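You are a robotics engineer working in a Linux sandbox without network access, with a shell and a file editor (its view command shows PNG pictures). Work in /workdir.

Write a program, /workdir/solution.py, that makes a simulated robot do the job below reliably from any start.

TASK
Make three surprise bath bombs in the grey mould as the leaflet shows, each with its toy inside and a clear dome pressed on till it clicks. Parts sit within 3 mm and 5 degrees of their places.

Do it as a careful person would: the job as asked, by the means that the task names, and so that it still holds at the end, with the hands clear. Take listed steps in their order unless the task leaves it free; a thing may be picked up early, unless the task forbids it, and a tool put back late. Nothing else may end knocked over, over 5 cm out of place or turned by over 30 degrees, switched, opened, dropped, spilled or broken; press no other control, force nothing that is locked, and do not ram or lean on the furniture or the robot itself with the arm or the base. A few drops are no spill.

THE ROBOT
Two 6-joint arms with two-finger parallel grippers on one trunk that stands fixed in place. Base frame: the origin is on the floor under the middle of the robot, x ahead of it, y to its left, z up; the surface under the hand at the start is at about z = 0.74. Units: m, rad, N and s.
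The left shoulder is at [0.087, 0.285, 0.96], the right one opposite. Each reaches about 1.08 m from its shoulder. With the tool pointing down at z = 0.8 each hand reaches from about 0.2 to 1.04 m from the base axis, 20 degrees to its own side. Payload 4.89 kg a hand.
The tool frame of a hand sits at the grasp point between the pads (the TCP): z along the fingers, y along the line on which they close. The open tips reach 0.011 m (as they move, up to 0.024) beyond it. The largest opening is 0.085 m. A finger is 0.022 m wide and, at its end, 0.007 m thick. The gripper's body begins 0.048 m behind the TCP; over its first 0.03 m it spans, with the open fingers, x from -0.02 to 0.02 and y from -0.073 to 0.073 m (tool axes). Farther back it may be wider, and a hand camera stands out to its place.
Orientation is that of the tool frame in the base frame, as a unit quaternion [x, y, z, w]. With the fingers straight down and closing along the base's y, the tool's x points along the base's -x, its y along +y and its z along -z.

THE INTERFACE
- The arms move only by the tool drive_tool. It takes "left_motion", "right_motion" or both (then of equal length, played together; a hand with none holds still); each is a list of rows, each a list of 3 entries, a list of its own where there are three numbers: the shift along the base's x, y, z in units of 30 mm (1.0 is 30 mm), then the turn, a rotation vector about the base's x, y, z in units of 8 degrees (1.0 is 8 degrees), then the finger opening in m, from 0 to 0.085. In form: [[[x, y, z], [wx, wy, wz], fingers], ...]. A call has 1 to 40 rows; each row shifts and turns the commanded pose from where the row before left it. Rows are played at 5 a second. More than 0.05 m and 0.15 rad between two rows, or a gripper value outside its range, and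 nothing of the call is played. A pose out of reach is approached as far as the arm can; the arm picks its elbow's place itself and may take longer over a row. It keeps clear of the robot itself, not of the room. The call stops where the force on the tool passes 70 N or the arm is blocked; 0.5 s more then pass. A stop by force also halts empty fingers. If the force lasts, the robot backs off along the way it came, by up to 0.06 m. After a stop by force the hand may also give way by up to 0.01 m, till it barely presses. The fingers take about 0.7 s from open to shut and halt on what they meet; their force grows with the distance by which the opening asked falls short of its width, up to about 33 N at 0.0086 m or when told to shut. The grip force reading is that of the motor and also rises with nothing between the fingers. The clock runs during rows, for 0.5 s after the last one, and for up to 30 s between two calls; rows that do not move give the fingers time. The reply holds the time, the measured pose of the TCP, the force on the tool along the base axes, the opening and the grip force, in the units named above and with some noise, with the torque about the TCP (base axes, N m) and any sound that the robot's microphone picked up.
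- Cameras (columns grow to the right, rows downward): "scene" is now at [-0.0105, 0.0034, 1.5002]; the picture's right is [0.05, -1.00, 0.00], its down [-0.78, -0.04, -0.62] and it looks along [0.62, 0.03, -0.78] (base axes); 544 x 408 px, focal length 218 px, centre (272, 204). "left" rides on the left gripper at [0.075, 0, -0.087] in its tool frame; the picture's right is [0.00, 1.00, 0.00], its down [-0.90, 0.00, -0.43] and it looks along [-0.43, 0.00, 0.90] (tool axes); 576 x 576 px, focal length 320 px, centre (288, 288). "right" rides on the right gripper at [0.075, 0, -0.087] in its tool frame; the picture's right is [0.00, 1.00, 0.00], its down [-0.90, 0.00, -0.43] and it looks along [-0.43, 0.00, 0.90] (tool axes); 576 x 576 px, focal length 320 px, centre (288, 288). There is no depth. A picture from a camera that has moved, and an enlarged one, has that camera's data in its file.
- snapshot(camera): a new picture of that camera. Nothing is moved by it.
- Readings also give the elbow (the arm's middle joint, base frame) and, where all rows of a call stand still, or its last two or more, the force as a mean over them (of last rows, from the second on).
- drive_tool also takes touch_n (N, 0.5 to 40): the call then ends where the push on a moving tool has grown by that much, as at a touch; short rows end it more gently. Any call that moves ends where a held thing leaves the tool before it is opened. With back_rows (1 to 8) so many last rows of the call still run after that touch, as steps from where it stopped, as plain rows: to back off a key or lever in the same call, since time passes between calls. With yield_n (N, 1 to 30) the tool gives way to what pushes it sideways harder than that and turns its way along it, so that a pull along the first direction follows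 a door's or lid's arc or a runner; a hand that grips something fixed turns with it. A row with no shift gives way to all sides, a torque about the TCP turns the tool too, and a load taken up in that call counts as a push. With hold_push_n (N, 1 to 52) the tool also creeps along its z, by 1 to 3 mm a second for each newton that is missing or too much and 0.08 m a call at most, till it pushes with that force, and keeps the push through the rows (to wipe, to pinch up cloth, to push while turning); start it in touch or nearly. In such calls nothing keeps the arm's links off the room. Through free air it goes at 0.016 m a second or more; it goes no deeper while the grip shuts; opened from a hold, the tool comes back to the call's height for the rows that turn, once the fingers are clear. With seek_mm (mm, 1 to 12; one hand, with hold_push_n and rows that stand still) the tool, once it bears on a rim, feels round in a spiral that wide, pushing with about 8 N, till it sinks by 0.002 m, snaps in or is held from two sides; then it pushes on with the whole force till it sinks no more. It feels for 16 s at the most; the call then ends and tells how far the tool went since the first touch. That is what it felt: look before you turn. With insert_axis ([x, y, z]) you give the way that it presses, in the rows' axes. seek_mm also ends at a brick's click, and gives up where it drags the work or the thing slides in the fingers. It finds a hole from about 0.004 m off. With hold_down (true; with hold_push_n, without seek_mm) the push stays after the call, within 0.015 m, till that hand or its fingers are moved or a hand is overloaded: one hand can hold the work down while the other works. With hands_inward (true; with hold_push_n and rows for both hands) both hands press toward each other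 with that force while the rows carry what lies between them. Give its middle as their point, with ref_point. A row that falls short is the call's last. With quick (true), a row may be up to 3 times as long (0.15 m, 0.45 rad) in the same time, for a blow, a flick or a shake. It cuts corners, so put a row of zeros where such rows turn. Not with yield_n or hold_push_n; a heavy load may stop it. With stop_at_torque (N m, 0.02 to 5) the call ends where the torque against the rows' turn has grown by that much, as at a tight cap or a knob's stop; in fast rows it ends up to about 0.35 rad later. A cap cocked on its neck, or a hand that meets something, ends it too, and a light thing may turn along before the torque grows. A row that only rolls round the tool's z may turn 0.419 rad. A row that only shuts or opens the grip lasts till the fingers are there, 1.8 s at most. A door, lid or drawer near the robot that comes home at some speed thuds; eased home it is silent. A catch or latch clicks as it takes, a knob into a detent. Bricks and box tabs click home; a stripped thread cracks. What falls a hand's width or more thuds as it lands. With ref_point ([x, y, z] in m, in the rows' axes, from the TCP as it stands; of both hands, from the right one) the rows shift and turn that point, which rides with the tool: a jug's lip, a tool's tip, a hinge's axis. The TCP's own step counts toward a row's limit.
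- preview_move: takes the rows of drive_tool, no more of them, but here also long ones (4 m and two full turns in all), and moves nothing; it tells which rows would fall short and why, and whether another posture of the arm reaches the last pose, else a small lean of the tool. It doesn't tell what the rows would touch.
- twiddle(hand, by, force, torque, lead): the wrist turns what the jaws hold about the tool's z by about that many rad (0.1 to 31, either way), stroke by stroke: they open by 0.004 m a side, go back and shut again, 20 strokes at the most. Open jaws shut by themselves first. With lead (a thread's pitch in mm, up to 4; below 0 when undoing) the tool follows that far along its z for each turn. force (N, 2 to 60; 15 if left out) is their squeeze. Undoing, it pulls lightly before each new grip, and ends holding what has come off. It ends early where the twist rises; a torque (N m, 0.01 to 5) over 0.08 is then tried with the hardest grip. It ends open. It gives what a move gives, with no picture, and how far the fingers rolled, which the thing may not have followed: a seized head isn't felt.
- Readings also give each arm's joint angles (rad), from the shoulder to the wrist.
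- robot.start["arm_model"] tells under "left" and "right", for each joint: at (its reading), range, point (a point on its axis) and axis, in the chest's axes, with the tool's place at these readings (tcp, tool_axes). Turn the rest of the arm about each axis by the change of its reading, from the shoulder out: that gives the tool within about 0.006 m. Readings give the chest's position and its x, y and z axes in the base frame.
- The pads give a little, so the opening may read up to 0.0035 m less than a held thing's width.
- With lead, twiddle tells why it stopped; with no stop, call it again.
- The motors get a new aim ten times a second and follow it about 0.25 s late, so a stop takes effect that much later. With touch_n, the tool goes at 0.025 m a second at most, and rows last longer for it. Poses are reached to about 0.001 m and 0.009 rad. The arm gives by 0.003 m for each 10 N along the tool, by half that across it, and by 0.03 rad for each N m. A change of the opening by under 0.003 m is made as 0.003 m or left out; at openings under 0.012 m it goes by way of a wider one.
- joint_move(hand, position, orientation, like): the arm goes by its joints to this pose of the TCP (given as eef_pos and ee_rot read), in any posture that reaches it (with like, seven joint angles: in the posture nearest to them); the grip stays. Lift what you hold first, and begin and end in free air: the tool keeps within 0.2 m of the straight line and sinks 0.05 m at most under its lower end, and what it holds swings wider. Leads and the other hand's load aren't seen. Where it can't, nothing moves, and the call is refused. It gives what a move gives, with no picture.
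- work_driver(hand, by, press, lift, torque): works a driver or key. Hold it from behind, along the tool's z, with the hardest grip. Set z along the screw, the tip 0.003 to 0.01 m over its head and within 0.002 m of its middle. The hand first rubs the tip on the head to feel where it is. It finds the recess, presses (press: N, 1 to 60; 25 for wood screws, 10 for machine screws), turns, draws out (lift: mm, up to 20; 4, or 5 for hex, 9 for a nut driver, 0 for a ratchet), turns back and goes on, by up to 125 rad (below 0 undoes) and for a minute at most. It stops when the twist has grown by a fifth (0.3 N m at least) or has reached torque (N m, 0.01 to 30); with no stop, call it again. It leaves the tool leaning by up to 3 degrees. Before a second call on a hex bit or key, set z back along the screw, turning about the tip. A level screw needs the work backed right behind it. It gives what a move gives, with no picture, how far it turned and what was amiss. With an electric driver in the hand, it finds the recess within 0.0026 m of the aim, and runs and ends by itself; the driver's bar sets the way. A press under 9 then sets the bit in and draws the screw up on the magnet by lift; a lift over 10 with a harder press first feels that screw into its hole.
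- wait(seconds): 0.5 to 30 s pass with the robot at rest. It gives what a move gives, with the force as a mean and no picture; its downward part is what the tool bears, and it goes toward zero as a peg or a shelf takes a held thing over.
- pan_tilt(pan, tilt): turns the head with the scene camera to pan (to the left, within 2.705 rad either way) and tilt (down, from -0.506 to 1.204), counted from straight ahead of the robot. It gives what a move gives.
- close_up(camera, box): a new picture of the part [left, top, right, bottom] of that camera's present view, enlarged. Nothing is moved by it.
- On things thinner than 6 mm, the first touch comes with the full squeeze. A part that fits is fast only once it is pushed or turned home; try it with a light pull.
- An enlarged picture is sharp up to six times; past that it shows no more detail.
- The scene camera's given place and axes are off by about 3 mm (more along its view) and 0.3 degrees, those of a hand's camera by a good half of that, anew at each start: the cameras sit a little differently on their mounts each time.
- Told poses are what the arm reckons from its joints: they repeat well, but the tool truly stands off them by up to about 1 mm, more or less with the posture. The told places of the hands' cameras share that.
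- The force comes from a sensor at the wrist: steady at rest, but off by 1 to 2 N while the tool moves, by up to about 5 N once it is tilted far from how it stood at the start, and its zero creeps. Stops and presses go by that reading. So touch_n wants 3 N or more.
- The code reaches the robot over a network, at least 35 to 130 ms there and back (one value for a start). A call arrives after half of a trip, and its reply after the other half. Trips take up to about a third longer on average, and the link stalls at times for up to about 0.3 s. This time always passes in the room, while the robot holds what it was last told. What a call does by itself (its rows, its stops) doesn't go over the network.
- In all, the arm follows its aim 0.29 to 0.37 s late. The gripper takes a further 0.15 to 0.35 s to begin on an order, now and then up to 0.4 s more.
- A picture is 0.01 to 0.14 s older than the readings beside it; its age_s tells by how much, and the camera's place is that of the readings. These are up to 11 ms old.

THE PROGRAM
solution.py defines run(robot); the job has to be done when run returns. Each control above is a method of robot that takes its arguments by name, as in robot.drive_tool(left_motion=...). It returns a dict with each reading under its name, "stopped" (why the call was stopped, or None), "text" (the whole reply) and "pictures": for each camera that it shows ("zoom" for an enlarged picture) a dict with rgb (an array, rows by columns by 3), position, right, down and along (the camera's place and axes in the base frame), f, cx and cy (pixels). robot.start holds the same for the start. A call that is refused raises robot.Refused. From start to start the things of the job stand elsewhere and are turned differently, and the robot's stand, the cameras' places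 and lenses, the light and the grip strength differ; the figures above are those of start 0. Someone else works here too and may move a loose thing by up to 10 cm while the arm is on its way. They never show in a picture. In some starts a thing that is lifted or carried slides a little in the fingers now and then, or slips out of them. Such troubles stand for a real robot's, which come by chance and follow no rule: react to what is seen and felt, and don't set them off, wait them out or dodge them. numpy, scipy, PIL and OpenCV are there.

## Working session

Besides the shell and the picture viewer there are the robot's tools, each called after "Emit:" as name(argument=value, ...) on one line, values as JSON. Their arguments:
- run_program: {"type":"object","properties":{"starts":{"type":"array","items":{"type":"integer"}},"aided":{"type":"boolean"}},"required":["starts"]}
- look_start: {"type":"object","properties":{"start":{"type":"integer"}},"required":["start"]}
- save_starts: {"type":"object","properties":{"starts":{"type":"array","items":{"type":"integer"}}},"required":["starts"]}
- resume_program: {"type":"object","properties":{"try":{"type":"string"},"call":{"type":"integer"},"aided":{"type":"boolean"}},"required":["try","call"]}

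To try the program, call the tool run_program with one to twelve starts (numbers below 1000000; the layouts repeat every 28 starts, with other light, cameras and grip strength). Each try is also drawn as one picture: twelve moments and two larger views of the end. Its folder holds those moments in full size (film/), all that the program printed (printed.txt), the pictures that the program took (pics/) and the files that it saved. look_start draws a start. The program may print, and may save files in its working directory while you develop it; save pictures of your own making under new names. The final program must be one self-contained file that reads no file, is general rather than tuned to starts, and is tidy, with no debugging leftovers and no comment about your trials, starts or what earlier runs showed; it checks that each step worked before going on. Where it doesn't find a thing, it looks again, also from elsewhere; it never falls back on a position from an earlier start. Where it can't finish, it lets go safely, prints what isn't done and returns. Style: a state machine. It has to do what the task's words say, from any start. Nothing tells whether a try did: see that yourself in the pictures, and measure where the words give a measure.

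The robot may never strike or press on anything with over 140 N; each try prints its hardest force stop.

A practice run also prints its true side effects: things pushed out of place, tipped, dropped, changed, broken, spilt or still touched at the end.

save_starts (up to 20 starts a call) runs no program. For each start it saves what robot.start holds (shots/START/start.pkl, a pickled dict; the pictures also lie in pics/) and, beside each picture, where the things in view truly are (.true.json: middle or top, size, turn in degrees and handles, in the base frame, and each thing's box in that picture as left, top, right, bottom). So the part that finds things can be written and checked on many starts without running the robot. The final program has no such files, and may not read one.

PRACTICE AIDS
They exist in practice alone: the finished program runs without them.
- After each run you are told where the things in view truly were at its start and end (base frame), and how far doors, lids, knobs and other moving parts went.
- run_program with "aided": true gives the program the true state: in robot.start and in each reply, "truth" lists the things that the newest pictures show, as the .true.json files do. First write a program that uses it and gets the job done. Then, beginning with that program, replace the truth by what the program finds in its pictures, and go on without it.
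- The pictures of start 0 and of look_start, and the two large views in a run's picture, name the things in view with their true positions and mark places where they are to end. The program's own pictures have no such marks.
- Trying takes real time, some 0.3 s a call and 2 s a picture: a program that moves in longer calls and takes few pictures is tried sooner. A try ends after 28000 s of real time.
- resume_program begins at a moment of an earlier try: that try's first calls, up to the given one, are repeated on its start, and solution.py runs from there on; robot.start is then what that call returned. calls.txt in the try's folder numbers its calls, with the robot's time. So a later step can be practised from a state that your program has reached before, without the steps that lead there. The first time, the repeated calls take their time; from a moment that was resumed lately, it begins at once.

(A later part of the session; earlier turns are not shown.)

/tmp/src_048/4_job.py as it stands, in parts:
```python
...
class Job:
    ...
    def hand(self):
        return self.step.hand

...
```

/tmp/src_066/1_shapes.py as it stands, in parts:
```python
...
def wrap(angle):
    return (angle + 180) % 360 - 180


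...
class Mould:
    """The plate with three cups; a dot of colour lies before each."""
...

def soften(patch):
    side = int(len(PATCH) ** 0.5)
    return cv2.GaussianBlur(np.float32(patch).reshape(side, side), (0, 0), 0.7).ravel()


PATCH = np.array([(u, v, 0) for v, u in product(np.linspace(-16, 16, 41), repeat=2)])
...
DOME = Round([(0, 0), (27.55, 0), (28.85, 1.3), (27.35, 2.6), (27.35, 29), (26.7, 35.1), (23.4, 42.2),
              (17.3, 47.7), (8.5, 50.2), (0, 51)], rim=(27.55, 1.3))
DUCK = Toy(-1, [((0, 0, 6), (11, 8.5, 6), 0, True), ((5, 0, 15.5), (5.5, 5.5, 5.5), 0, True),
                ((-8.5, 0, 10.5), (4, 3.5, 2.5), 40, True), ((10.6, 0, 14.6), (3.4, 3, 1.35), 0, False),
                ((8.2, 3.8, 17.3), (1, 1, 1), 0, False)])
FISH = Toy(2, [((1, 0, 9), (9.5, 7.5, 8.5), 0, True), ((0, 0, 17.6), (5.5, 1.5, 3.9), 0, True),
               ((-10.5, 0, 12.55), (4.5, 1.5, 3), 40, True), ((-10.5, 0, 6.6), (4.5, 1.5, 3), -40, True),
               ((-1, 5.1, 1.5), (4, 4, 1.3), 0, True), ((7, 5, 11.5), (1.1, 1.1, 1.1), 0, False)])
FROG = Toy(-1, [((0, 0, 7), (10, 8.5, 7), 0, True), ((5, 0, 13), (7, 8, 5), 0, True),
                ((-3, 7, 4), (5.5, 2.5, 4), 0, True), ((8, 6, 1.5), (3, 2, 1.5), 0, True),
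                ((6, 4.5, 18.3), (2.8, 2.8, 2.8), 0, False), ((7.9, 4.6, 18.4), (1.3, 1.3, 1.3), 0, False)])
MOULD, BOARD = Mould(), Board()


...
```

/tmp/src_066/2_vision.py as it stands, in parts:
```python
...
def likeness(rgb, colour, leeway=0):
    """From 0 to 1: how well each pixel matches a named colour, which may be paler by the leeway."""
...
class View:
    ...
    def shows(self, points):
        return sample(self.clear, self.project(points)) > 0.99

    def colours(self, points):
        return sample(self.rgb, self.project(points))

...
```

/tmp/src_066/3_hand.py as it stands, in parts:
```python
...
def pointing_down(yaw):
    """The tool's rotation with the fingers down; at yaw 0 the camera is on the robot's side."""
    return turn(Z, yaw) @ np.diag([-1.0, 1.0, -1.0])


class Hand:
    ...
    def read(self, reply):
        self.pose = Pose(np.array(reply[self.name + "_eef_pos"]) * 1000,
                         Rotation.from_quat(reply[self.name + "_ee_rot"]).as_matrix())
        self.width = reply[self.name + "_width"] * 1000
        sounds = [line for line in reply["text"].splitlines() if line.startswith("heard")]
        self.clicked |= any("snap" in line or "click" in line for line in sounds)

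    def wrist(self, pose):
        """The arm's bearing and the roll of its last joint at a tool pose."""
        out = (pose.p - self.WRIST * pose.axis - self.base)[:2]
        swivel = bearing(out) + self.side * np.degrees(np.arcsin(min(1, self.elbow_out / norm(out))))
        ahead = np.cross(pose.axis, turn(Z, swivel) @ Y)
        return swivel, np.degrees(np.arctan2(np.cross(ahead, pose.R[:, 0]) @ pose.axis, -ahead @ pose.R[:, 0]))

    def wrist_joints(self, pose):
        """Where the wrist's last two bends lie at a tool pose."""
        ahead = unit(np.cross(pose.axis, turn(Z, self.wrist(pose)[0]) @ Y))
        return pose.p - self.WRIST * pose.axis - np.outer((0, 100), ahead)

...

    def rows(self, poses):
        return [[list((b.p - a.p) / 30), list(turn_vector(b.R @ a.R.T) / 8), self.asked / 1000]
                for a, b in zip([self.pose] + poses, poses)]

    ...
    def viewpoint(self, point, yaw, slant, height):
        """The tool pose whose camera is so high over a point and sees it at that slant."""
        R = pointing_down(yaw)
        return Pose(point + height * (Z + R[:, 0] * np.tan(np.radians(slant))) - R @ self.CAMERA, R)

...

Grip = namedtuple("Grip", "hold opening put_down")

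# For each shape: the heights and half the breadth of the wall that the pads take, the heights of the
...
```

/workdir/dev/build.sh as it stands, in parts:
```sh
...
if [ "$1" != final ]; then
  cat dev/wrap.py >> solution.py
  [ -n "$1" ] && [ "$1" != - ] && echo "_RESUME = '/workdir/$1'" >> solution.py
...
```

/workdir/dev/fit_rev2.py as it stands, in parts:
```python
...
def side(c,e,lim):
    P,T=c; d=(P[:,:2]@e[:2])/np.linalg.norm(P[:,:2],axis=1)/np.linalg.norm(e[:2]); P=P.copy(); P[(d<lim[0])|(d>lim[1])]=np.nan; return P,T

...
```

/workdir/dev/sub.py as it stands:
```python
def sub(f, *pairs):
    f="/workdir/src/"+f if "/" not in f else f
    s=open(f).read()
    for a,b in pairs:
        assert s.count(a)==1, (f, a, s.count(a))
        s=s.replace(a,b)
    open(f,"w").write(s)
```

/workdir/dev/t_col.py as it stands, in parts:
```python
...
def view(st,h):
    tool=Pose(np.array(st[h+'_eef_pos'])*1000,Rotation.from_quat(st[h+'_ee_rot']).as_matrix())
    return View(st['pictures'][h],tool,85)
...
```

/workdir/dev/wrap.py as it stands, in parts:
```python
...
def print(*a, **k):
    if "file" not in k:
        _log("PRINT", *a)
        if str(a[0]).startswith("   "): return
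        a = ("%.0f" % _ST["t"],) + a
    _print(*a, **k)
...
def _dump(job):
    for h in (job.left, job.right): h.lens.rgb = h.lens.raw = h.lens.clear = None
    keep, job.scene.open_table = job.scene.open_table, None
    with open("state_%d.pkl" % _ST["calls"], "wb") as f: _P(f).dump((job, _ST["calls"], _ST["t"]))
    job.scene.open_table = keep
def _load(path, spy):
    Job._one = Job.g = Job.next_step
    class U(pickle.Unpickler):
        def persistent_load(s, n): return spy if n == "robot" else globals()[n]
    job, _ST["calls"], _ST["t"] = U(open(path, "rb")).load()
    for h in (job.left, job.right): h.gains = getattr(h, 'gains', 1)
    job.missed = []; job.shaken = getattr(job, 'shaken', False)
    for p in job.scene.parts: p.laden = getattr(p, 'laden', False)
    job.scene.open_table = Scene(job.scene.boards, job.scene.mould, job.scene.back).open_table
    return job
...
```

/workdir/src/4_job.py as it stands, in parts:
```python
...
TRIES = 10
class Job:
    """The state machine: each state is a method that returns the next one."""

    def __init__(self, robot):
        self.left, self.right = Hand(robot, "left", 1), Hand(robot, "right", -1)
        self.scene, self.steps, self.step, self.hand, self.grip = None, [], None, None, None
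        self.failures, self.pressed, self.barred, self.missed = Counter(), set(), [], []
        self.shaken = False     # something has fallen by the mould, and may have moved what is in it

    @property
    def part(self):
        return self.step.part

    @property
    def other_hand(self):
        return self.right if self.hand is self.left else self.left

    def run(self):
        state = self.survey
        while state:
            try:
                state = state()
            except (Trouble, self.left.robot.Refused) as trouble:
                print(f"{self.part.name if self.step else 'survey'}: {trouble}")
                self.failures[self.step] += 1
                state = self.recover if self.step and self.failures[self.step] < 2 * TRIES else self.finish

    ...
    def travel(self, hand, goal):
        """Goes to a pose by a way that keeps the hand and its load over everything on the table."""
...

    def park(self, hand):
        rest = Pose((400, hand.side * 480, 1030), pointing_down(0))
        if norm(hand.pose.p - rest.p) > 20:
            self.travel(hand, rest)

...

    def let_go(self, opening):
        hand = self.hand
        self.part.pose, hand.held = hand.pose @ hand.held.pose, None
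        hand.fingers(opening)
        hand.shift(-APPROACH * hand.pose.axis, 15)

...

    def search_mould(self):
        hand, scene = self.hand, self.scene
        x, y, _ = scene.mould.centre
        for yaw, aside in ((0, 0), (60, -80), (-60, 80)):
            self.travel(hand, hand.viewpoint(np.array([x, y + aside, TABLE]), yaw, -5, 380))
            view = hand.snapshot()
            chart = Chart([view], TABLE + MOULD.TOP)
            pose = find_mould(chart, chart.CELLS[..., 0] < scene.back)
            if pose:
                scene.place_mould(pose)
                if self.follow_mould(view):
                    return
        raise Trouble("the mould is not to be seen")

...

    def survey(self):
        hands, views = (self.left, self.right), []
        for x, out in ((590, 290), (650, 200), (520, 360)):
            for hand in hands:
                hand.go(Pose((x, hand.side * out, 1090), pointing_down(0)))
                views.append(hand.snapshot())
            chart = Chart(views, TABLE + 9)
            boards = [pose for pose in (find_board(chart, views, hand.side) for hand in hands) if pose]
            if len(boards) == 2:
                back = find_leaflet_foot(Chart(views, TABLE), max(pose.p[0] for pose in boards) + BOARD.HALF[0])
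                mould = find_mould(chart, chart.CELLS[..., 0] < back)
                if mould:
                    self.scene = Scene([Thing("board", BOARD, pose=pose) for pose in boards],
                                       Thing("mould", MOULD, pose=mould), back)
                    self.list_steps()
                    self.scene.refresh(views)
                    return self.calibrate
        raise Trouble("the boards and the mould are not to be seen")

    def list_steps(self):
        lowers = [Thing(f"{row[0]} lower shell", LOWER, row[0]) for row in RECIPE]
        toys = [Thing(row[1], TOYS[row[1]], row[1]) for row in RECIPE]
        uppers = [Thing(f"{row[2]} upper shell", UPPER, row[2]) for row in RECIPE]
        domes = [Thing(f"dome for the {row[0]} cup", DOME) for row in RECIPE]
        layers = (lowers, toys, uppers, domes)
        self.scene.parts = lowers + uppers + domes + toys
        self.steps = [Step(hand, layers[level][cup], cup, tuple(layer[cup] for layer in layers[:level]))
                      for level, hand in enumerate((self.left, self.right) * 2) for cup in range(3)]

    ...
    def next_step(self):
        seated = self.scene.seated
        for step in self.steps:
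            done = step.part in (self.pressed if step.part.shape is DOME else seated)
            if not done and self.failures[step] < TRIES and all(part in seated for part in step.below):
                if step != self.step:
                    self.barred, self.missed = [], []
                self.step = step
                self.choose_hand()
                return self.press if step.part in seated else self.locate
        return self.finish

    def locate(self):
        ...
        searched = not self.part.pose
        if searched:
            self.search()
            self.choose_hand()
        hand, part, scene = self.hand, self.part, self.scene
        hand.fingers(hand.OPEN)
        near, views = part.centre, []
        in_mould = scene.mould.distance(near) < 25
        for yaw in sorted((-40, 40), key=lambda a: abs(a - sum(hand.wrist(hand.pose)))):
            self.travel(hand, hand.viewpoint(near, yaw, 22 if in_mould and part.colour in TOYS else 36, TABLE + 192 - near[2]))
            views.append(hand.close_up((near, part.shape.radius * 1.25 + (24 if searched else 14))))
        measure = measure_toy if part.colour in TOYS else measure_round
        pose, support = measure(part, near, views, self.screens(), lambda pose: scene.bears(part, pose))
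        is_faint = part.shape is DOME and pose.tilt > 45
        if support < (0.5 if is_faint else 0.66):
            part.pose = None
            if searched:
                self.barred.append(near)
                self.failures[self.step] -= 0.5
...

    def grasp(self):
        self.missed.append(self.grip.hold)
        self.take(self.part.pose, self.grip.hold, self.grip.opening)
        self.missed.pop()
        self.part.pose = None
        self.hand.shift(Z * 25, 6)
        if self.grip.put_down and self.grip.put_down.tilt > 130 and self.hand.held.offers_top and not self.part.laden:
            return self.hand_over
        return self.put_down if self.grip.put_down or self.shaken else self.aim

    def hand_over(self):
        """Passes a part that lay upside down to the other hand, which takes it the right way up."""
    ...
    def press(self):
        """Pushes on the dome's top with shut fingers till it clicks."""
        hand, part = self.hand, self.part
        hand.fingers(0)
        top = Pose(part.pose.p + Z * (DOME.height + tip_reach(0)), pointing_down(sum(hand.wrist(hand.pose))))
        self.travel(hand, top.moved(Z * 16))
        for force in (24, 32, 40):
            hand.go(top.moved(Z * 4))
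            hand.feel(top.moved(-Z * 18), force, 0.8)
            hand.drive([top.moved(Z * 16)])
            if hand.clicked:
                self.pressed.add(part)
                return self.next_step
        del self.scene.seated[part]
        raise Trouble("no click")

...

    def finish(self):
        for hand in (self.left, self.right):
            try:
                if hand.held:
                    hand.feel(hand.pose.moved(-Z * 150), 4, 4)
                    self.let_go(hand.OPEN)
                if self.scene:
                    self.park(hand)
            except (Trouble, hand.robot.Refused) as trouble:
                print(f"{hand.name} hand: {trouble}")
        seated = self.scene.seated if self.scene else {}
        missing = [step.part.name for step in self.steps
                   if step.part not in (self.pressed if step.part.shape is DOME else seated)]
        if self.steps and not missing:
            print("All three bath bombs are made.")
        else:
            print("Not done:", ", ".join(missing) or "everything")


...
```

```bash
cd /workdir; sed -n 1,22p src/1_shapes.py; echo ...; sed -n 182,278p src/1_shapes.py; sed -n 1,135p src/2_vision.py; sed -n '/^def white_balance/,$p' src/2_vision.py; cat src/*.py | awk 'length>120{print NR": "$0}'; python3 -m pyflakes --version; cat dev/e_drop.py
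```

```text
"""Makes three surprise bath bombs in the grey mould.

The hand cameras find each part by its colour and measure it by fitting its shape to the
edges in close-ups. The left hand sets the shells, the right hand the toys and the domes.
Lengths are in mm and angles in degrees.
"""
from collections import Counter, namedtuple
from functools import cached_property, lru_cache
from heapq import heappop, heappush
from itertools import islice, product

import cv2
import numpy as np
from scipy import ndimage
from scipy.spatial.transform import Rotation

TABLE = 740.0
X, Y, Z = np.eye(3)


# ---------------------------------------------------------------- geometry

...
class Toy:
    """A figure of ellipsoids (centre, radii, pitch, of the body's colour), paired where y > 0.

    It rests and is gripped like an eight-sided prism that tapers above its shoulder.
    """

    HALF = np.array([11.5, 8.5])
    SHOULDER, height, radius = 14.0, 21.0, 14.5
    centre = Z * 10
    cloud = np.array([(sx * x * scale, sy * y * scale, z) for z, scale in ((0, 1), (7, 1), (14, 1), (21, 0.6))
                      for x, y in ((11.5, 3.5), (4.8, 8.5)) for sx in (1, -1) for sy in (1, -1)])

    def __init__(self, shift, blobs):
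        blobs = [((x + shift, y * side, z), *rest) for (x, y, z), *rest in blobs
                 for side in ((1, -1) if y else (1,))]
        self.centres = np.array([b[0] for b in blobs], float)
        self.squeeze = np.array([turn(Y, b[2]).T / np.array(b[1])[:, None] for b in blobs])
        self.coloured = np.array([b[3] for b in blobs])

    def distance(self, points):
        return np.minimum(box_distance(points, (*-self.HALF, 0), (*self.HALF, self.SHOULDER)),
                          box_distance(points, (-8, -6, 0), (8, 6, self.height)))

    def outline(self, eye):
        edges = []
        for i, (centre, squeeze) in enumerate(zip(self.centres, self.squeeze)):
            stretch, seen_from = np.linalg.inv(squeeze), squeeze @ (eye - centre)
            frame = stretch @ np.transpose([*across(seen_from), unit(seen_from)])
            lift = 1 / norm(seen_from)
            points, tangents = circle(np.sqrt(1 - lift ** 2), Z * lift, int(8 + 3 * np.linalg.norm(stretch)))
            edges.append((points @ frame.T + centre, unit(tangents @ frame.T), np.full(len(points), i)))
        points, tangents, owner = joined(edges)
        start = (points - self.centres[:, None]) @ self.squeeze.transpose(0, 2, 1)
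        way = (eye - points) @ self.squeeze.transpose(0, 2, 1)
        nearest = np.clip(-(start * way).sum(-1) / (way * way).sum(-1), 0, 1)
        covered = norm(start + nearest[..., None] * way) < 1.03
        covered[owner, np.arange(len(owner))] = False
        seen = ~covered.any(0)
        return points[seen], tangents[seen]

    def paint(self, origins, way):
        """Whether parallel rays from these origins meet the body's colour first."""
        start = (origins - self.centres[:, None]) @ self.squeeze.transpose(0, 2, 1)
        way = (self.squeeze @ way)[:, None]
        a, b = (way * way).sum(-1), (start * way).sum(-1)
        root = b * b - a * ((start * start).sum(-1) - 1)
        depth = np.where(root > 0, (-b - np.sqrt(np.abs(root))) / a, np.inf)
        return (root > 0).any(0) & self.coloured[depth.argmin(0)]

    @cached_property
    def portraits(self):
        """The toy's colour patch from all round: view axes, the patch's middle, the patch."""
        i = np.arange(360) + 0.5
        z, a = 1 - i / 180, i * np.pi * (3 - 5 ** 0.5)
        ways = np.stack([np.sqrt(1 - z * z) * np.cos(a), np.sqrt(1 - z * z) * np.sin(a), z], 1)
        frames, middles, patches = [], [], []
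        for way in ways:
            frame = np.transpose([*across(way), way])
            grid = PATCH @ frame.T
            middle = self.centre + grid[self.paint(self.centre + grid, way)].mean(0)
            frames.append(frame)
            middles.append(middle)
            patches.append(soften(self.paint(middle + grid, way)))
        return np.array(frames), np.array(middles), np.array(patches)


class Mould:
    """The plate with three cups; a dot of colour lies before each."""

    HALF, TOP, FLOOR, RING = np.array([125.0, 46.0]), 11.5, 7.5, 17.5
    CUPS = [np.array([x, 6.0, 0.0]) for x in (-80, 0, 80)]
    DOTS = [np.array([x, -35.0, 12.0]) for x in (-80, 0, 80)]
    centre, radius = Z * TOP, 135.0
    _edges = joined([rectangle(*HALF + 0.9, TOP, 30)] + [circle(7.35, dot, 20) for dot in DOTS]
                    + [circle(22.4, cup + Z * 17.5, 40) for cup in CUPS])

    def outline(self, eye):
        return self._edges

    def distance(self, points):
        r = np.min([norm((points - cup)[..., :2]) for cup in self.CUPS], 0)
        plate = box_distance(points, (*-self.HALF, -20), (*self.HALF, self.TOP))
        ring = box_distance(np.stack([r, points[..., 2]], -1), (22.4, 0), (25.4, self.RING))
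        return np.minimum(np.maximum(plate, np.minimum(22.4 - r, points[..., 2] - self.FLOOR)), ring)


class Board:
    HALF, TOP = np.array([100.0, 132.0]), 7.5
    centre, radius = Z * TOP, 166.0

    def outline(self, eye):
        return rectangle(*self.HALF, self.TOP, 30)

    def distance(self, points):
        return box_distance(points, (*-self.HALF, -20), (*self.HALF, self.TOP))



# ---------------------------------------------------------------- pictures

# Hue, its tolerance, least and greatest saturation.
COLOURS = {
    "pink": (342, 12, 0.28, 0.68), "blue": (212, 20, 0.28, 0.85), "green": (122, 25, 0.22, 0.62),
    "yellow": (52, 8, 0.38, 0.78), "purple": (272, 25, 0.17, 0.45), "white": (0, 360, -1, 0.17),
    "duck": (50, 14, 0.72, 2), "fish": (24, 11, 0.60, 2), "frog": (120, 28, 0.40, 2),
    "wood": (44, 22, 0.14, 0.52)}
LOOK_ALIKES = {"frog": ["green"], "green": ["frog"], "duck": ["yellow"], "yellow": ["duck"], "white": [None],
               None: ["pink", "blue", "green", "white", "yellow", "purple"]}
GLARE = 0.965
TONE = np.float32([[0.6, 0.6, 0.6], [1.4, -1.4, 0], [0.8, 0.8, -1.6]])

Fit = namedtuple("Fit", "pose support")


def sample(image, pixels):
    flat = np.float32(pixels).reshape(-1, pixels.shape[-2], 2)
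    values = cv2.remap(image, flat, None, cv2.INTER_LINEAR, borderMode=cv2.BORDER_REPLICATE)
    return values.reshape(pixels.shape[:-1] + image.shape[2:])


def likeness(rgb, colour, leeway=0):
    """From 0 to 1: how well each pixel matches a named colour, which may be paler by the leeway."""
    hsv = cv2.cvtColor(rgb.reshape(1, -1, 3), cv2.COLOR_RGB2HSV).reshape(rgb.shape)
    hue, tolerance, least, greatest = COLOURS[colour]
    margins = [(tolerance - np.abs(wrap(hsv[..., 0] - hue))) / 5, (hsv[..., 1] + leeway - least) / 0.08,
               (greatest - hsv[..., 1]) / 0.08, (hsv[..., 2] - (0.3 if colour == "white" else 0.09)) / 0.05]
    return np.clip(0.5 + np.min(margins, 0), 0, 1)


class View:
    """One picture of a hand camera, with that hand's fingers masked out."""

    def __init__(self, picture, tool, opening, offset=np.zeros(3), gains=1):
        u, _, vt = np.linalg.svd(np.array([picture[k] for k in ("right", "down", "along")], float))
        self.axes, self.tool = u @ vt, tool
        self.eye = np.array(picture["position"]) * 1000 + tool.R @ offset
        self.f, self.middle = picture["f"], np.array([picture["cx"], picture["cy"]]) - 0.5
        self.raw = cv2.GaussianBlur(np.float32(picture["rgb"]) / 255, (0, 0), 0.6)
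        self.rgb = np.minimum(self.raw * gains, np.min(gains))
        self.size = np.array(self.rgb.shape[1::-1])
        self.clear = np.zeros(self.rgb.shape[:2], np.float32)
        self.clear[3:-3, 3:-3] = 1
        for corners in Gripper(opening).in_view if opening is not None else ():
            hull = cv2.convexHull(np.int32(self.project(tool(corners))))
            cv2.fillConvexPoly(self.clear, hull, 0)
            cv2.polylines(self.clear, [hull], True, 0, int(2 + self.f / 60))

    def project(self, points):
        q = (points - self.eye) @ self.axes.T
        return q[..., :2] / np.maximum(q[..., 2:], 1) * self.f + self.middle

    def shows(self, points):
        return sample(self.clear, self.project(points)) > 0.99

    def colours(self, points):
        return sample(self.rgb, self.project(points))

    @cached_property
    def tone(self):
        return cv2.GaussianBlur(np.sqrt(self.raw) @ TONE.T, (0, 0), 0.8)

    def dazzled(self, points, normals):
        """Where both sides of an edge are too bright for the camera to tell apart."""
        sides = [sample(self.raw, self.project(points + side * normals)) for side in (-1, 1)]
        return np.min(sides, (0, 2)) > GLARE

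    @cached_property
    def least_edge(self):
        """The least change across an edge that stands out from the grain."""
        return max(0.012, 2.2 * float(np.median(norm(self.tone[3::4, ::4] - self.tone[:-3:4, ::4]))))

    def outline(self, shape, pose, screens=()):
        """The shape's visible edge points and their normals, in the base frame."""
        points, tangents = shape.outline(pose.local(self.eye))
        points = pose(points)
        seen = self.shows(points)
        for thing in screens:
            seen &= ~shaded(thing.shape, thing.pose.local(points), thing.pose.local(self.eye))
        return points[seen], unit(np.cross(tangents @ pose.R.T, points - self.eye))[seen]

    def edges(self, points, normals, reach):
        """For each point, the way along its normal to the best edge, and how sure that edge is."""
        pixels = self.project(points)
        per_mm = self.project(points + normals) - pixels
        pixel = 1 / np.median(norm(per_mm))
        reach = max(reach, 2 * pixel)
        step = max(pixel / 2, reach / 30)
        gap, count = int(np.ceil(max(1.2 * pixel, 0.2) / step)), int(reach / step) + 1
        t = np.arange(-count - gap, count + gap + 1) * step
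        line = pixels[:, None] + t[:, None] * per_mm[:, None]
        aside = (per_mm[:, ::-1] * (1, -1) * max(pixel, 0.2))[:, None]
        tones = sum(sample(self.tone, line + k * aside) for k in (-2, -1, 0, 1, 2)) / 5
        change, t = norm(tones[:, 2 * gap:] - tones[:, :-2 * gap]), t[gap + 1:-gap - 1]
        before, at, after = change[:, :-2], change[:, 1:-1], change[:, 2:]
        worth = ((at >= before) & (at > after)) * at / (at + 5 * self.least_edge) * np.exp(-(t / reach) ** 2)
        best = np.arange(len(points)), worth.argmax(1)
        before, at, after = before[best], at[best], after[best]
        offset = t[best[1]] + step * np.clip((before - after) / (2 * (before + after - 2 * at) - 1e-9), -1, 1)
        return offset, np.clip(at / self.least_edge - 0.7, 0, 1) * (worth[best] > 0)

    def slide(self, points, normals, reach):
        """The shift across the line of sight that lays these edge points best on the picture's."""
        middle = points.mean(0)
        step = max(0.5, reach / 20, 0.8 * norm(middle - self.eye) / self.f)
        ticks = np.arange(-reach, reach + step / 2, step)
        shifts = np.array(list(product(ticks, ticks))) @ np.array(across(middle - self.eye))
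        moves = (self.project(middle + shifts) - self.project(middle))[:, None]
        inner, outer = (sample(self.tone, self.project(points + s * step * normals) + moves) for s in (-1, 1))
        change = norm(inner - outer)
        return shifts[(change / (change + 4 * self.least_edge)).mean(1).argmax()]


def triangulate(views, points, guess):
    """The point nearest to the lines from each view's eye through its point."""
    A, b = np.eye(3) * 1e-3, guess * 1e-3
    for view, point in zip(views, points):
        way = unit(point - view.eye)
        flat = np.eye(3) - np.outer(way, way)
        A, b = A + flat, b + flat @ point
    return np.linalg.solve(A, b)


def slide_onto(shape, pose, views, reach, screens=()):
    """Shifts a pose till the shape's outline lies on the edges in each view."""
    centre, used, points = pose(shape.centre), [], []
    for view in views:
        edge, normals = view.outline(shape, pose, screens)
        if len(edge) > 15:
            used.append(view)
            points.append(centre + view.slide(edge[::2], normals[::2], reach))
    return pose.moved(triangulate(used, points, centre) - centre)

def white_balance(view):
    """The gains that take out a camera's colour cast, judged by how it shows its own black fingers."""
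    fingers = view.raw[cv2.erode(1 - view.clear, np.ones((25, 25))) > 0]
    tint = fingers[np.abs(fingers.max(1) - 0.22) < 0.18].mean(0) / (1.05, 1, 0.95)
    return np.float32((tint[1] / tint) ** 0.65)


def camera_error(view, opening):
    """Where the camera truly sits, from how it sees its own pads: (offset, support)."""
    hand, fits = Gripper(opening), []
    for depth in (-5, 0, 5):
        start = slide_onto(hand, view.tool.moved(depth * unit(view.tool.p - view.eye)), [view], 6)
        fits.append(refine(hand, start, [view], (4, 4, 4, 0.01, 0.01, 0.01), (2, 1.5, 1, 0.7, 0.7), anchor=view.tool))
    pose, support = max(fits, key=lambda fit: fit.support)
    return -view.tool.local(pose.p), support


class Chart:
    """Pictures resampled as a map of one level plane, a cell to the millimetre."""

    LOW, HIGH = np.array([330, -660]), np.array([880, 660])
    CELLS = np.stack(np.meshgrid(*map(np.arange, LOW, HIGH), indexing="ij"), -1).astype(np.float32)

    def __init__(self, views, z):
        points = np.insert(self.CELLS, 2, z, -1)
        self.rgb, nearest = np.zeros(points.shape, np.float32), np.full(points.shape[:2], np.inf)
        for view in views:
            pixels, distance = view.project(points), norm(points - view.eye)
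            better = (sample(view.clear, pixels) > 0.99) & (distance < np.minimum(nearest, 1.8 * (view.eye[2] - z)))
            self.rgb[better], nearest[better] = sample(view.rgb, pixels)[better], distance[better]
        self.seen = np.float32(np.isfinite(nearest))

    @staticmethod
    def shifted(layer, by):
        """The layer as read at an offset from each cell."""
        return cv2.warpAffine(layer, np.float32([[1, 0, -by[1]], [0, 1, -by[0]]]), layer.shape[::-1])

    def mean_in_ring(self, layer, inner, outer):
        r = np.hypot(*np.ogrid[-outer:outer + 1, -outer:outer + 1])
        kernel = np.float32((r >= inner) & (r <= outer))
        return cv2.filter2D(layer * self.seen, -1, kernel / kernel.sum(), borderType=cv2.BORDER_CONSTANT)

    def blobs(self, colour, inner, outer):
        """How well each cell is the middle of a spot of that colour and size."""
        layer = likeness(self.rgb, colour)
        around = self.mean_in_ring(layer + 0.6 * (1 - self.seen), outer, outer + 6)
        return self.mean_in_ring(layer, 0, inner) - 1.5 * around

    def rims(self, radius, flattenings=()):
        """How well each cell is the middle of a thin, pale ring, round or so much flattened."""
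        pale = np.log(self.rgb[..., 2] + 0.03) - 0.6 * np.log(self.rgb[..., 0] + 0.03)
        inside, ridges = cv2.erode(self.seen, np.ones((13, 13))), []
        for yaw in range(0, 180, 15):
            out, along, _ = turn(Z, yaw).T
            line = sum(self.shifted(pale, k * along) for k in (-3, -1, 1, 3)) / 4
            ridge = line - np.maximum(self.shifted(line, 3.5 * out), self.shifted(line, -3.5 * out))
            ridge = np.clip((ridge - 0.01) / 0.05, 0, 1) * inside
            ridge = np.max([self.shifted(ridge, k * out) * (1 - 0.1 * abs(k)) for k in range(-3, 4)], 0)
            ridges += [(ridge, out), (ridge, -out)]
        ovals = [np.eye(3)] + [np.eye(3) - flattening * np.outer(way, way)
                               for flattening in flattenings for way in circle(1, count=12)[0][:6]]
        return np.max([sum(self.shifted(ridge, radius * oval @ unit(oval @ out)) for ridge, out in ridges)
                       for oval in ovals], 0) / len(ridges)

    def peaks(self, score, least, spacing, count):
        """The best places of a score, as (score, (x, y))."""
        found, score = [], score.copy()
        while len(found) < count and score.max() > least:
            cell = np.unravel_index(score.argmax(), score.shape)
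            found.append((float(score[cell]), self.LOW + np.array(cell, float)))
            cv2.circle(score, (int(cell[1]), int(cell[0])), spacing, -1, -1)
        return found

    def match(self, terms, yaws, allowed):
        """The best level pose for a pattern of (colour, points, weight), and its score."""
        layers = {colour: cv2.blur(likeness(self.rgb, colour) * self.seen, (7, 7))[::3, ::3].copy()
                  for colour, _, _ in terms}
        best = Fit(None, -np.inf)
        for yaw in yaws:
            score = sum(self.shifted(layers[colour], turn(Z, yaw) @ point / 3) * (weight / len(points))
                        for colour, points, weight in terms for point in points)
            score[~allowed[::3, ::3]] = -np.inf
            cell = np.unravel_index(score.argmax(), score.shape)
            if score[cell] > best.support:
                best = Fit(Pose((*(self.LOW + 3 * np.array(cell)), TABLE), turn(Z, yaw)), float(score[cell]))
        return best


def find_board(chart, views, side):
    terms = [("wood", rectangle(*(BOARD.HALF - 6), 0, 6)[0], 1), ("wood", rectangle(*(BOARD.HALF + 6), 0, 6)[0], -1)]
    pose, score = chart.match(terms, range(-12, 13, 3), side * chart.CELLS[..., 1] > 60)
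    return refine(BOARD, pose, views, (5, 5, 0.01, 0.01, 0.01, 4), (6, 4, 3)).pose if score > 0.4 else None


def find_mould(chart, allowed):
    terms = [("white", rectangle(*(MOULD.HALF - 6), 0, 4)[0], 0.4),
             ("white", rectangle(*(MOULD.HALF + 7), 0, 4)[0], -0.4)]
    terms += [(colour, [dot], 0.2) for (colour, _, _), dot in zip(RECIPE, MOULD.DOTS)]
    pose, score = chart.match(terms, range(0, 360, 4), allowed)
    return pose if score > 0.42 else None


def find_leaflet_foot(chart, beyond):
    """The x at which the pale leaflet begins behind the boards."""
    pale = np.median(chart.rgb[:, np.abs(chart.CELLS[0, :, 1]) < 170, 1], 1)
    rise = ndimage.uniform_filter1d(pale, 5)[6:] - ndimage.uniform_filter1d(pale, 5)[:-6]
    x = chart.CELLS[3:-3, 0, 0]
    return float(x[np.argmax(np.where((x > beyond + 5) & (x < beyond + 45), rise, -1))])


# What the leaflet shows for each cup: lower shell (as the dot), toy, upper shell.
RECIPE = [("pink", "duck", "white"), ("blue", "fish", "yellow"), ("green", "frog", "purple")]
TOYS = {"duck": DUCK, "fish": FISH, "frog": FROG}
TOY_HEADING = -30
582:             shares += list(np.maximum(likeness(view.colours(points), thing.colour, 0.06), glare / 2)[view.shows(points)])
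1329:         places = [(x, y)] + [(scene.back - back, hand.side * out) for back in (70, 170) for out in (300, 450, 100, -120)]
1469:             self.travel(hand, hand.viewpoint(near, yaw, 22 if in_mould and part.colour in TOYS else 36, TABLE + 192 - near[2]))
1675:         self.travel(hand, hand.viewpoint(centre, sum(hand.wrist(hand.pose)), 10 if is_toy else 30, TABLE + 195 - centre[2]))

_drive0 = Hand.drive; _RNG = []; _DROPPED = set()
def _drive(self, poses, **options):
    if not _RNG: _RNG.append(np.random.default_rng(int(abs(self.robot.start["pictures"]["scene"]["position"][0]) * 1e7) + _SEED))
    rng = _RNG[0]
    key = (len(_JOB[0].scene.seated) if _JOB and _JOB[0].scene else 0, _ST["state"])
    if self.held and _ST["state"] in ("aim", "set_in") and key not in _DROPPED and len(poses) < 39:
        _DROPPED.add(key)
        if rng.random() < (0.33 if _ST["state"] == "aim" else 0.07):
            k = int(len(poses) * rng.random() ** 0.6); rows = self.rows(poses[:k + 4])
            for row in rows[k:]: row[2] = (self.width + 5) / 1000
            self.read(self.robot.drive_tool(**{self.name + "_motion": rows + [[[0, 0, 0], [0, 0, 0], rows[-1][2]]] * 2}))
            self.held = None; self.asked = round(self.width)
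            raise Trouble("DROP at %s" % poses[min(k + 1, len(poses) - 1)].p.round())
    return _drive0(self, poses, **options)
Hand.drive = _drive
_JOB = []; _SEED = 0
def _exp(job): _JOB.append(job); Job.run(job)
_EXP = _exp
python3.13: No module named pyflakes
```

```bash
cd /workdir; cat > /tmp/ed.py <<'EOF'
import sys; sys.path.insert(0,'dev')
from sub import sub
sub('1_shapes.py',
('''The hand cameras find each part by its colour and measure it by fitting its shape to the
edges in close-ups. The left hand sets the shells, the right hand the toys and the domes.
Lengths are in mm and angles in degrees.
''','''The hand cameras find each part by its colour and measure it by fitting its shape to the
edges in close-ups. The left hand sets the shells, the right hand the toys and the domes.
After survey and calibrate, the states for each part are

    next_step -> locate -> approach -> grasp -> aim -> set_in -> check (-> adjust, or press)

A part that lies badly goes by way of put_down or hand_over. A trouble in any state leads to
recover, and the part is looked for anew. Lengths are in mm and angles in degrees.
'''),
('''TABLE = 740.0
''','''# What the leaflet shows for each cup: lower shell (as the dot), toy, upper shell; and the way
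# that the toys face, in the mould's frame.
RECIPE = [("pink", "duck", "white"), ("blue", "fish", "yellow"), ("green", "frog", "purple")]
TOY_HEADING = -30

TABLE = 740.0
'''),
('''MOULD, BOARD = Mould(), Board()
''','''TOYS = {"duck": DUCK, "fish": FISH, "frog": FROG}
MOULD, BOARD = Mould(), Board()
'''),
('''class Board:
''','''class Board:
    """One of the two wooden boards on which the parts are laid out."""

'''),
('''def soften(patch):
''','''def soften(patch):
    """Blurs values given on the grid PATCH."""
'''),
)
sub('2_vision.py',
('''

# What the leaflet shows for each cup: lower shell (as the dot), toy, upper shell.
RECIPE = [("pink", "duck", "white"), ("blue", "fish", "yellow"), ("green", "frog", "purple")]
TOYS = {"duck": DUCK, "fish": FISH, "frog": FROG}
TOY_HEADING = -30
''',''),
('''            shares += list(np.maximum(likeness(view.colours(points), thing.colour, 0.06), glare / 2)[view.shows(points)])
''','''            alike = likeness(view.colours(points), thing.colour, 0.06)
            shares += list(np.maximum(alike, glare / 2)[view.shows(points)])
'''),
('''LOOK_ALIKES = {''','''# What may be taken for what; the clear domes have the colour None.
LOOK_ALIKES = {'''),
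('''def sample(image, pixels):
''','''def sample(image, pixels):
    """The image's values at pixel places that need not be whole numbers."""
'''),
('''def find_board(chart, views, side):
''','''def find_board(chart, views, side):
    """The pose of the board on one side of the robot, or None."""
'''),
('''def find_mould(chart, allowed):
''','''def find_mould(chart, allowed):
    """The rough pose of the mould within the allowed cells, by its pale plate and its dots, or None."""
'''),
)
sub('4_job.py',
('''        places = [(x, y)] + [(scene.back - back, hand.side * out) for back in (70, 170) for out in (300, 450, 100, -120)]
        for x, y in places:
''','''        places = product(scene.back - np.array([70, 170]), hand.side * np.array([300, 450, 100, -120]))
        for x, y in [(x, y), *places]:
'''),
('''        for yaw in sorted((-40, 40), key=lambda a: abs(a - sum(hand.wrist(hand.pose)))):
            self.travel(hand, hand.viewpoint(near, yaw, 22 if in_mould and part.colour in TOYS else 36, TABLE + 192 - near[2]))
''','''        slant = 22 if in_mould and part.colour in TOYS else 36
        for yaw in sorted((-40, 40), key=lambda a: abs(a - hand.yaw)):
            self.travel(hand, hand.viewpoint(near, yaw, slant, TABLE + 192 - near[2]))
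'''),
('''hand.viewpoint(centre, sum(hand.wrist(hand.pose)), 10''','''hand.viewpoint(centre, hand.yaw, 10'''),
('''pointing_down(sum(hand.wrist(hand.pose))))''','''pointing_down(hand.yaw))'''),
('''            except (Trouble, self.left.robot.Refused) as trouble:
''','''            except self.troubles as trouble:
'''),
('''            except (Trouble, hand.robot.Refused) as trouble:
''','''            except self.troubles as trouble:
'''),
('''        self.scene, self.steps, self.step, self.hand, self.grip = None, [], None, None, None
        self.failures, self.pressed, self.barred, self.missed = Counter(), set(), [], []
        self.shaken = False     # something has fallen by the mould, and may have moved what is in it
''','''        self.troubles = (Trouble, robot.Refused, ValueError, cv2.error)     # the last two: too little seen to fit
        self.scene, self.steps, self.step, self.hand, self.grip = None, [], None, None, None
        self.failures = Counter()   # for each step; a detour counts half
        self.pressed = set()        # the domes that have clicked
        self.barred = []            # places where what was seen turned out not to be the part
        self.missed = []            # holds with which the part was missed
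        self.shaken = False         # something has fallen by the mould, and may have moved what is in it
'''),
('''    def park(self, hand):
''','''    def is_done(self, step):
        return step.part in (self.pressed if step.part.shape is DOME else self.scene.seated)

    def park(self, hand):
        """Takes a hand up and aside, clear of the work and of the other arm."""
'''),
('''        seated = self.scene.seated
        for step in self.steps:
            done = step.part in (self.pressed if step.part.shape is DOME else seated)
            if not done and self.failures[step] < TRIES and all(part in seated for part in step.below):
''','''        """Takes up the first step that is still open and has all that goes below it in place."""
        seated = self.scene.seated
        for step in self.steps:
            if not self.is_done(step) and self.failures[step] < TRIES and all(part in seated for part in step.below):
'''),
('''        seated = self.scene.seated if self.scene else {}
        missing = [step.part.name for step in self.steps
                   if step.part not in (self.pressed if step.part.shape is DOME else seated)]
''','''        missing = [step.part.name for step in self.steps if not self.is_done(step)]
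'''),
('''    def finish(self):
''','''    def finish(self):
        """Sets down what is still held, takes the hands clear and tells how far the job got."""
'''),
('''    def survey(self):
''','''    def survey(self):
        """Looks down on the table with both hands and finds the boards, the mould and the parts."""
'''),
('''    def grasp(self):
''','''    def grasp(self):
        """Takes the part and lifts it."""
'''),
('''    def let_go(self, opening):
''','''    def let_go(self, opening):
        """Opens the fingers and draws the hand back along them."""
'''),
('''    def search_mould(self):
''','''    def search_mould(self):
        """Looks for the mould from higher up, and from either side."""
'''),
('''    def list_steps(self):
''','''    def list_steps(self):
        """The leaflet's order: the lower shells, the toys, the upper shells, the domes."""
'''),
)
sub('3_hand.py',
('''    def wrist_joints(self, pose):
''','''    @property
    def yaw(self):
        return sum(self.wrist(self.pose))

    def wrist_joints(self, pose):
'''),
('''    def rows(self, poses):
''','''    def rows(self, poses):
        """The rows of drive_tool that lead from the present pose through these."""
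'''),
('''Grip = namedtuple("Grip", "hold opening put_down")
''','''# put_down is None for a grip that goes straight to the seat, else the pose in which the part is to lie next.
Grip = namedtuple("Grip", "hold opening put_down")
'''),
)
sub('dev/wrap.py',
('''    keep, job.scene.open_table = job.scene.open_table, None
''','''    keep, job.scene.open_table = job.scene.open_table, None; tr, job.troubles = job.troubles, None
'''),
('''    job.scene.open_table = keep
''','''    job.scene.open_table = keep; job.troubles = tr
'''),
('''    job.missed = []; job.shaken''','''    job.troubles = (Trouble, spy.Refused); job.missed = []; job.shaken'''),
)
EOF
python3 /tmp/ed.py; dev/build.sh final; awk 'length>120{print NR": "$0}' solution.py; cat > dev/unused.py <<'EOF'
import ast,re,collections
s=open('/workdir/solution.py').read(); t=ast.parse(s)
loads=collections.Counter()
for n in ast.walk(t):
    if isinstance(n,ast.Name) and isinstance(n.ctx,ast.Load): loads[n.id]+=1
    if isinstance(n,ast.Attribute) and isinstance(n.ctx,ast.Load): loads[n.attr]+=1
for n in ast.walk(t):
    if isinstance(n,(ast.FunctionDef,ast.ClassDef)) and not loads[n.name] and not n.name.startswith('__'): print('def',n.name)
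    if isinstance(n,ast.Attribute) and isinstance(n.ctx,ast.Store) and not loads[n.attr]: print('attr',n.attr)
    if isinstance(n,ast.alias) and not loads[n.asname or n.name]: print('import',n.name)
    if isinstance(n,ast.Name) and isinstance(n.ctx,ast.Store) and not loads[n.id] and n.id!='_': print('name',n.id)
    if isinstance(n,ast.FunctionDef):
        used={m.id for m in ast.walk(n) if isinstance(m,ast.Name) and isinstance(m.ctx,ast.Load)}
        for m in ast.walk(n):
            if isinstance(m,ast.Name) and isinstance(m.ctx,ast.Store) and m.id not in used and m.id!='_': print('local',n.name,m.id)
            if isinstance(m,ast.arg) and m.arg not in used and m.arg not in('self','_'): print('arg',n.name,m.arg)
EOF
python3 dev/unused.py; sed -n 22,102p solution.py
```

```text
1798 solution.py
arg outline eye
arg outline eye
arg outline eye
# What the leaflet shows for each cup: lower shell (as the dot), toy, upper shell; and the way
# that the toys face, in the mould's frame.
RECIPE = [("pink", "duck", "white"), ("blue", "fish", "yellow"), ("green", "frog", "purple")]
TOY_HEADING = -30

TABLE = 740.0
X, Y, Z = np.eye(3)


# ---------------------------------------------------------------- geometry

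def norm(v):
    return np.linalg.norm(v, axis=-1)


def unit(v):
    v = np.asarray(v, float)
    return v / (norm(v)[..., None] + 1e-12)


def turn(axis, angle):
    return Rotation.from_rotvec(np.radians(angle) * unit(axis)).as_matrix()


def turn_vector(R):
    return np.degrees(Rotation.from_matrix(R).as_rotvec())


def angle_between(a, b):
    return float(np.degrees(np.arccos(np.clip(unit(a) @ unit(b), -1, 1))))


def swing(a, b):
    """The shortest rotation that takes direction a to direction b."""
    return turn(np.cross(a, b) + 1e-9 * X, angle_between(a, b))


def across(direction):
    """Two unit vectors that make a right-handed frame with the direction."""
    first = unit(np.cross(direction, (0.31, 0.53, 0.79)))
    return first, np.cross(unit(direction), first)


def bearing(direction):
    return float(np.degrees(np.arctan2(direction[1], direction[0])))


def wrap(angle):
    return (angle + 180) % 360 - 180


def circle(radius, centre=(0, 0, 0), count=48):
    """Points and tangents of a level circle."""
    a = np.linspace(0, 2 * np.pi, count, endpoint=False)
    out = np.stack([np.cos(a), np.sin(a), 0 * a], 1)
    return centre + radius * out, np.cross(Z, out)


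def segment(a, b, count):
    """Points and tangents of a straight line."""
    return np.linspace(a, b, count + 2)[1:-1], np.tile(unit(np.subtract(b, a)), (count, 1))


def rectangle(half_x, half_y, z, count):
    corners = [(sx * half_x, sy * half_y, z) for sx, sy in ((1, 1), (-1, 1), (-1, -1), (1, -1))]
    return joined([segment(corners[i - 1], corners[i], count) for i in range(4)])


def joined(pairs):
    return tuple(np.concatenate(column) for column in zip(*pairs))


def along_loop(corners, step):
    """Evenly spaced points round a closed polygon, with the side that each lies on."""
    corners = np.asarray(corners, float)
    sides = np.roll(corners, -1, 0) - corners
    ends = np.cumsum(norm(sides))
    s = np.arange(0, ends[-1], step)
    i = np.searchsorted(ends, s, side="right")
    return corners[i] + unit(sides[i]) * (s - ends[i] + norm(sides[i]))[:, None], sides[i]
```

```bash
cd /workdir; python3 - <<'EOF'
import sys; sys.path.insert(0,'dev')
from sub import sub
sub('3_hand.py',('''    def yaw(self):
''','''    def yaw(self):
        """The tool's present turn about the upright."""
'''))
EOF
dev/build.sh - dev/e_drop.py; cp -r src /tmp/src_067
```

```text
1954 solution.py
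```

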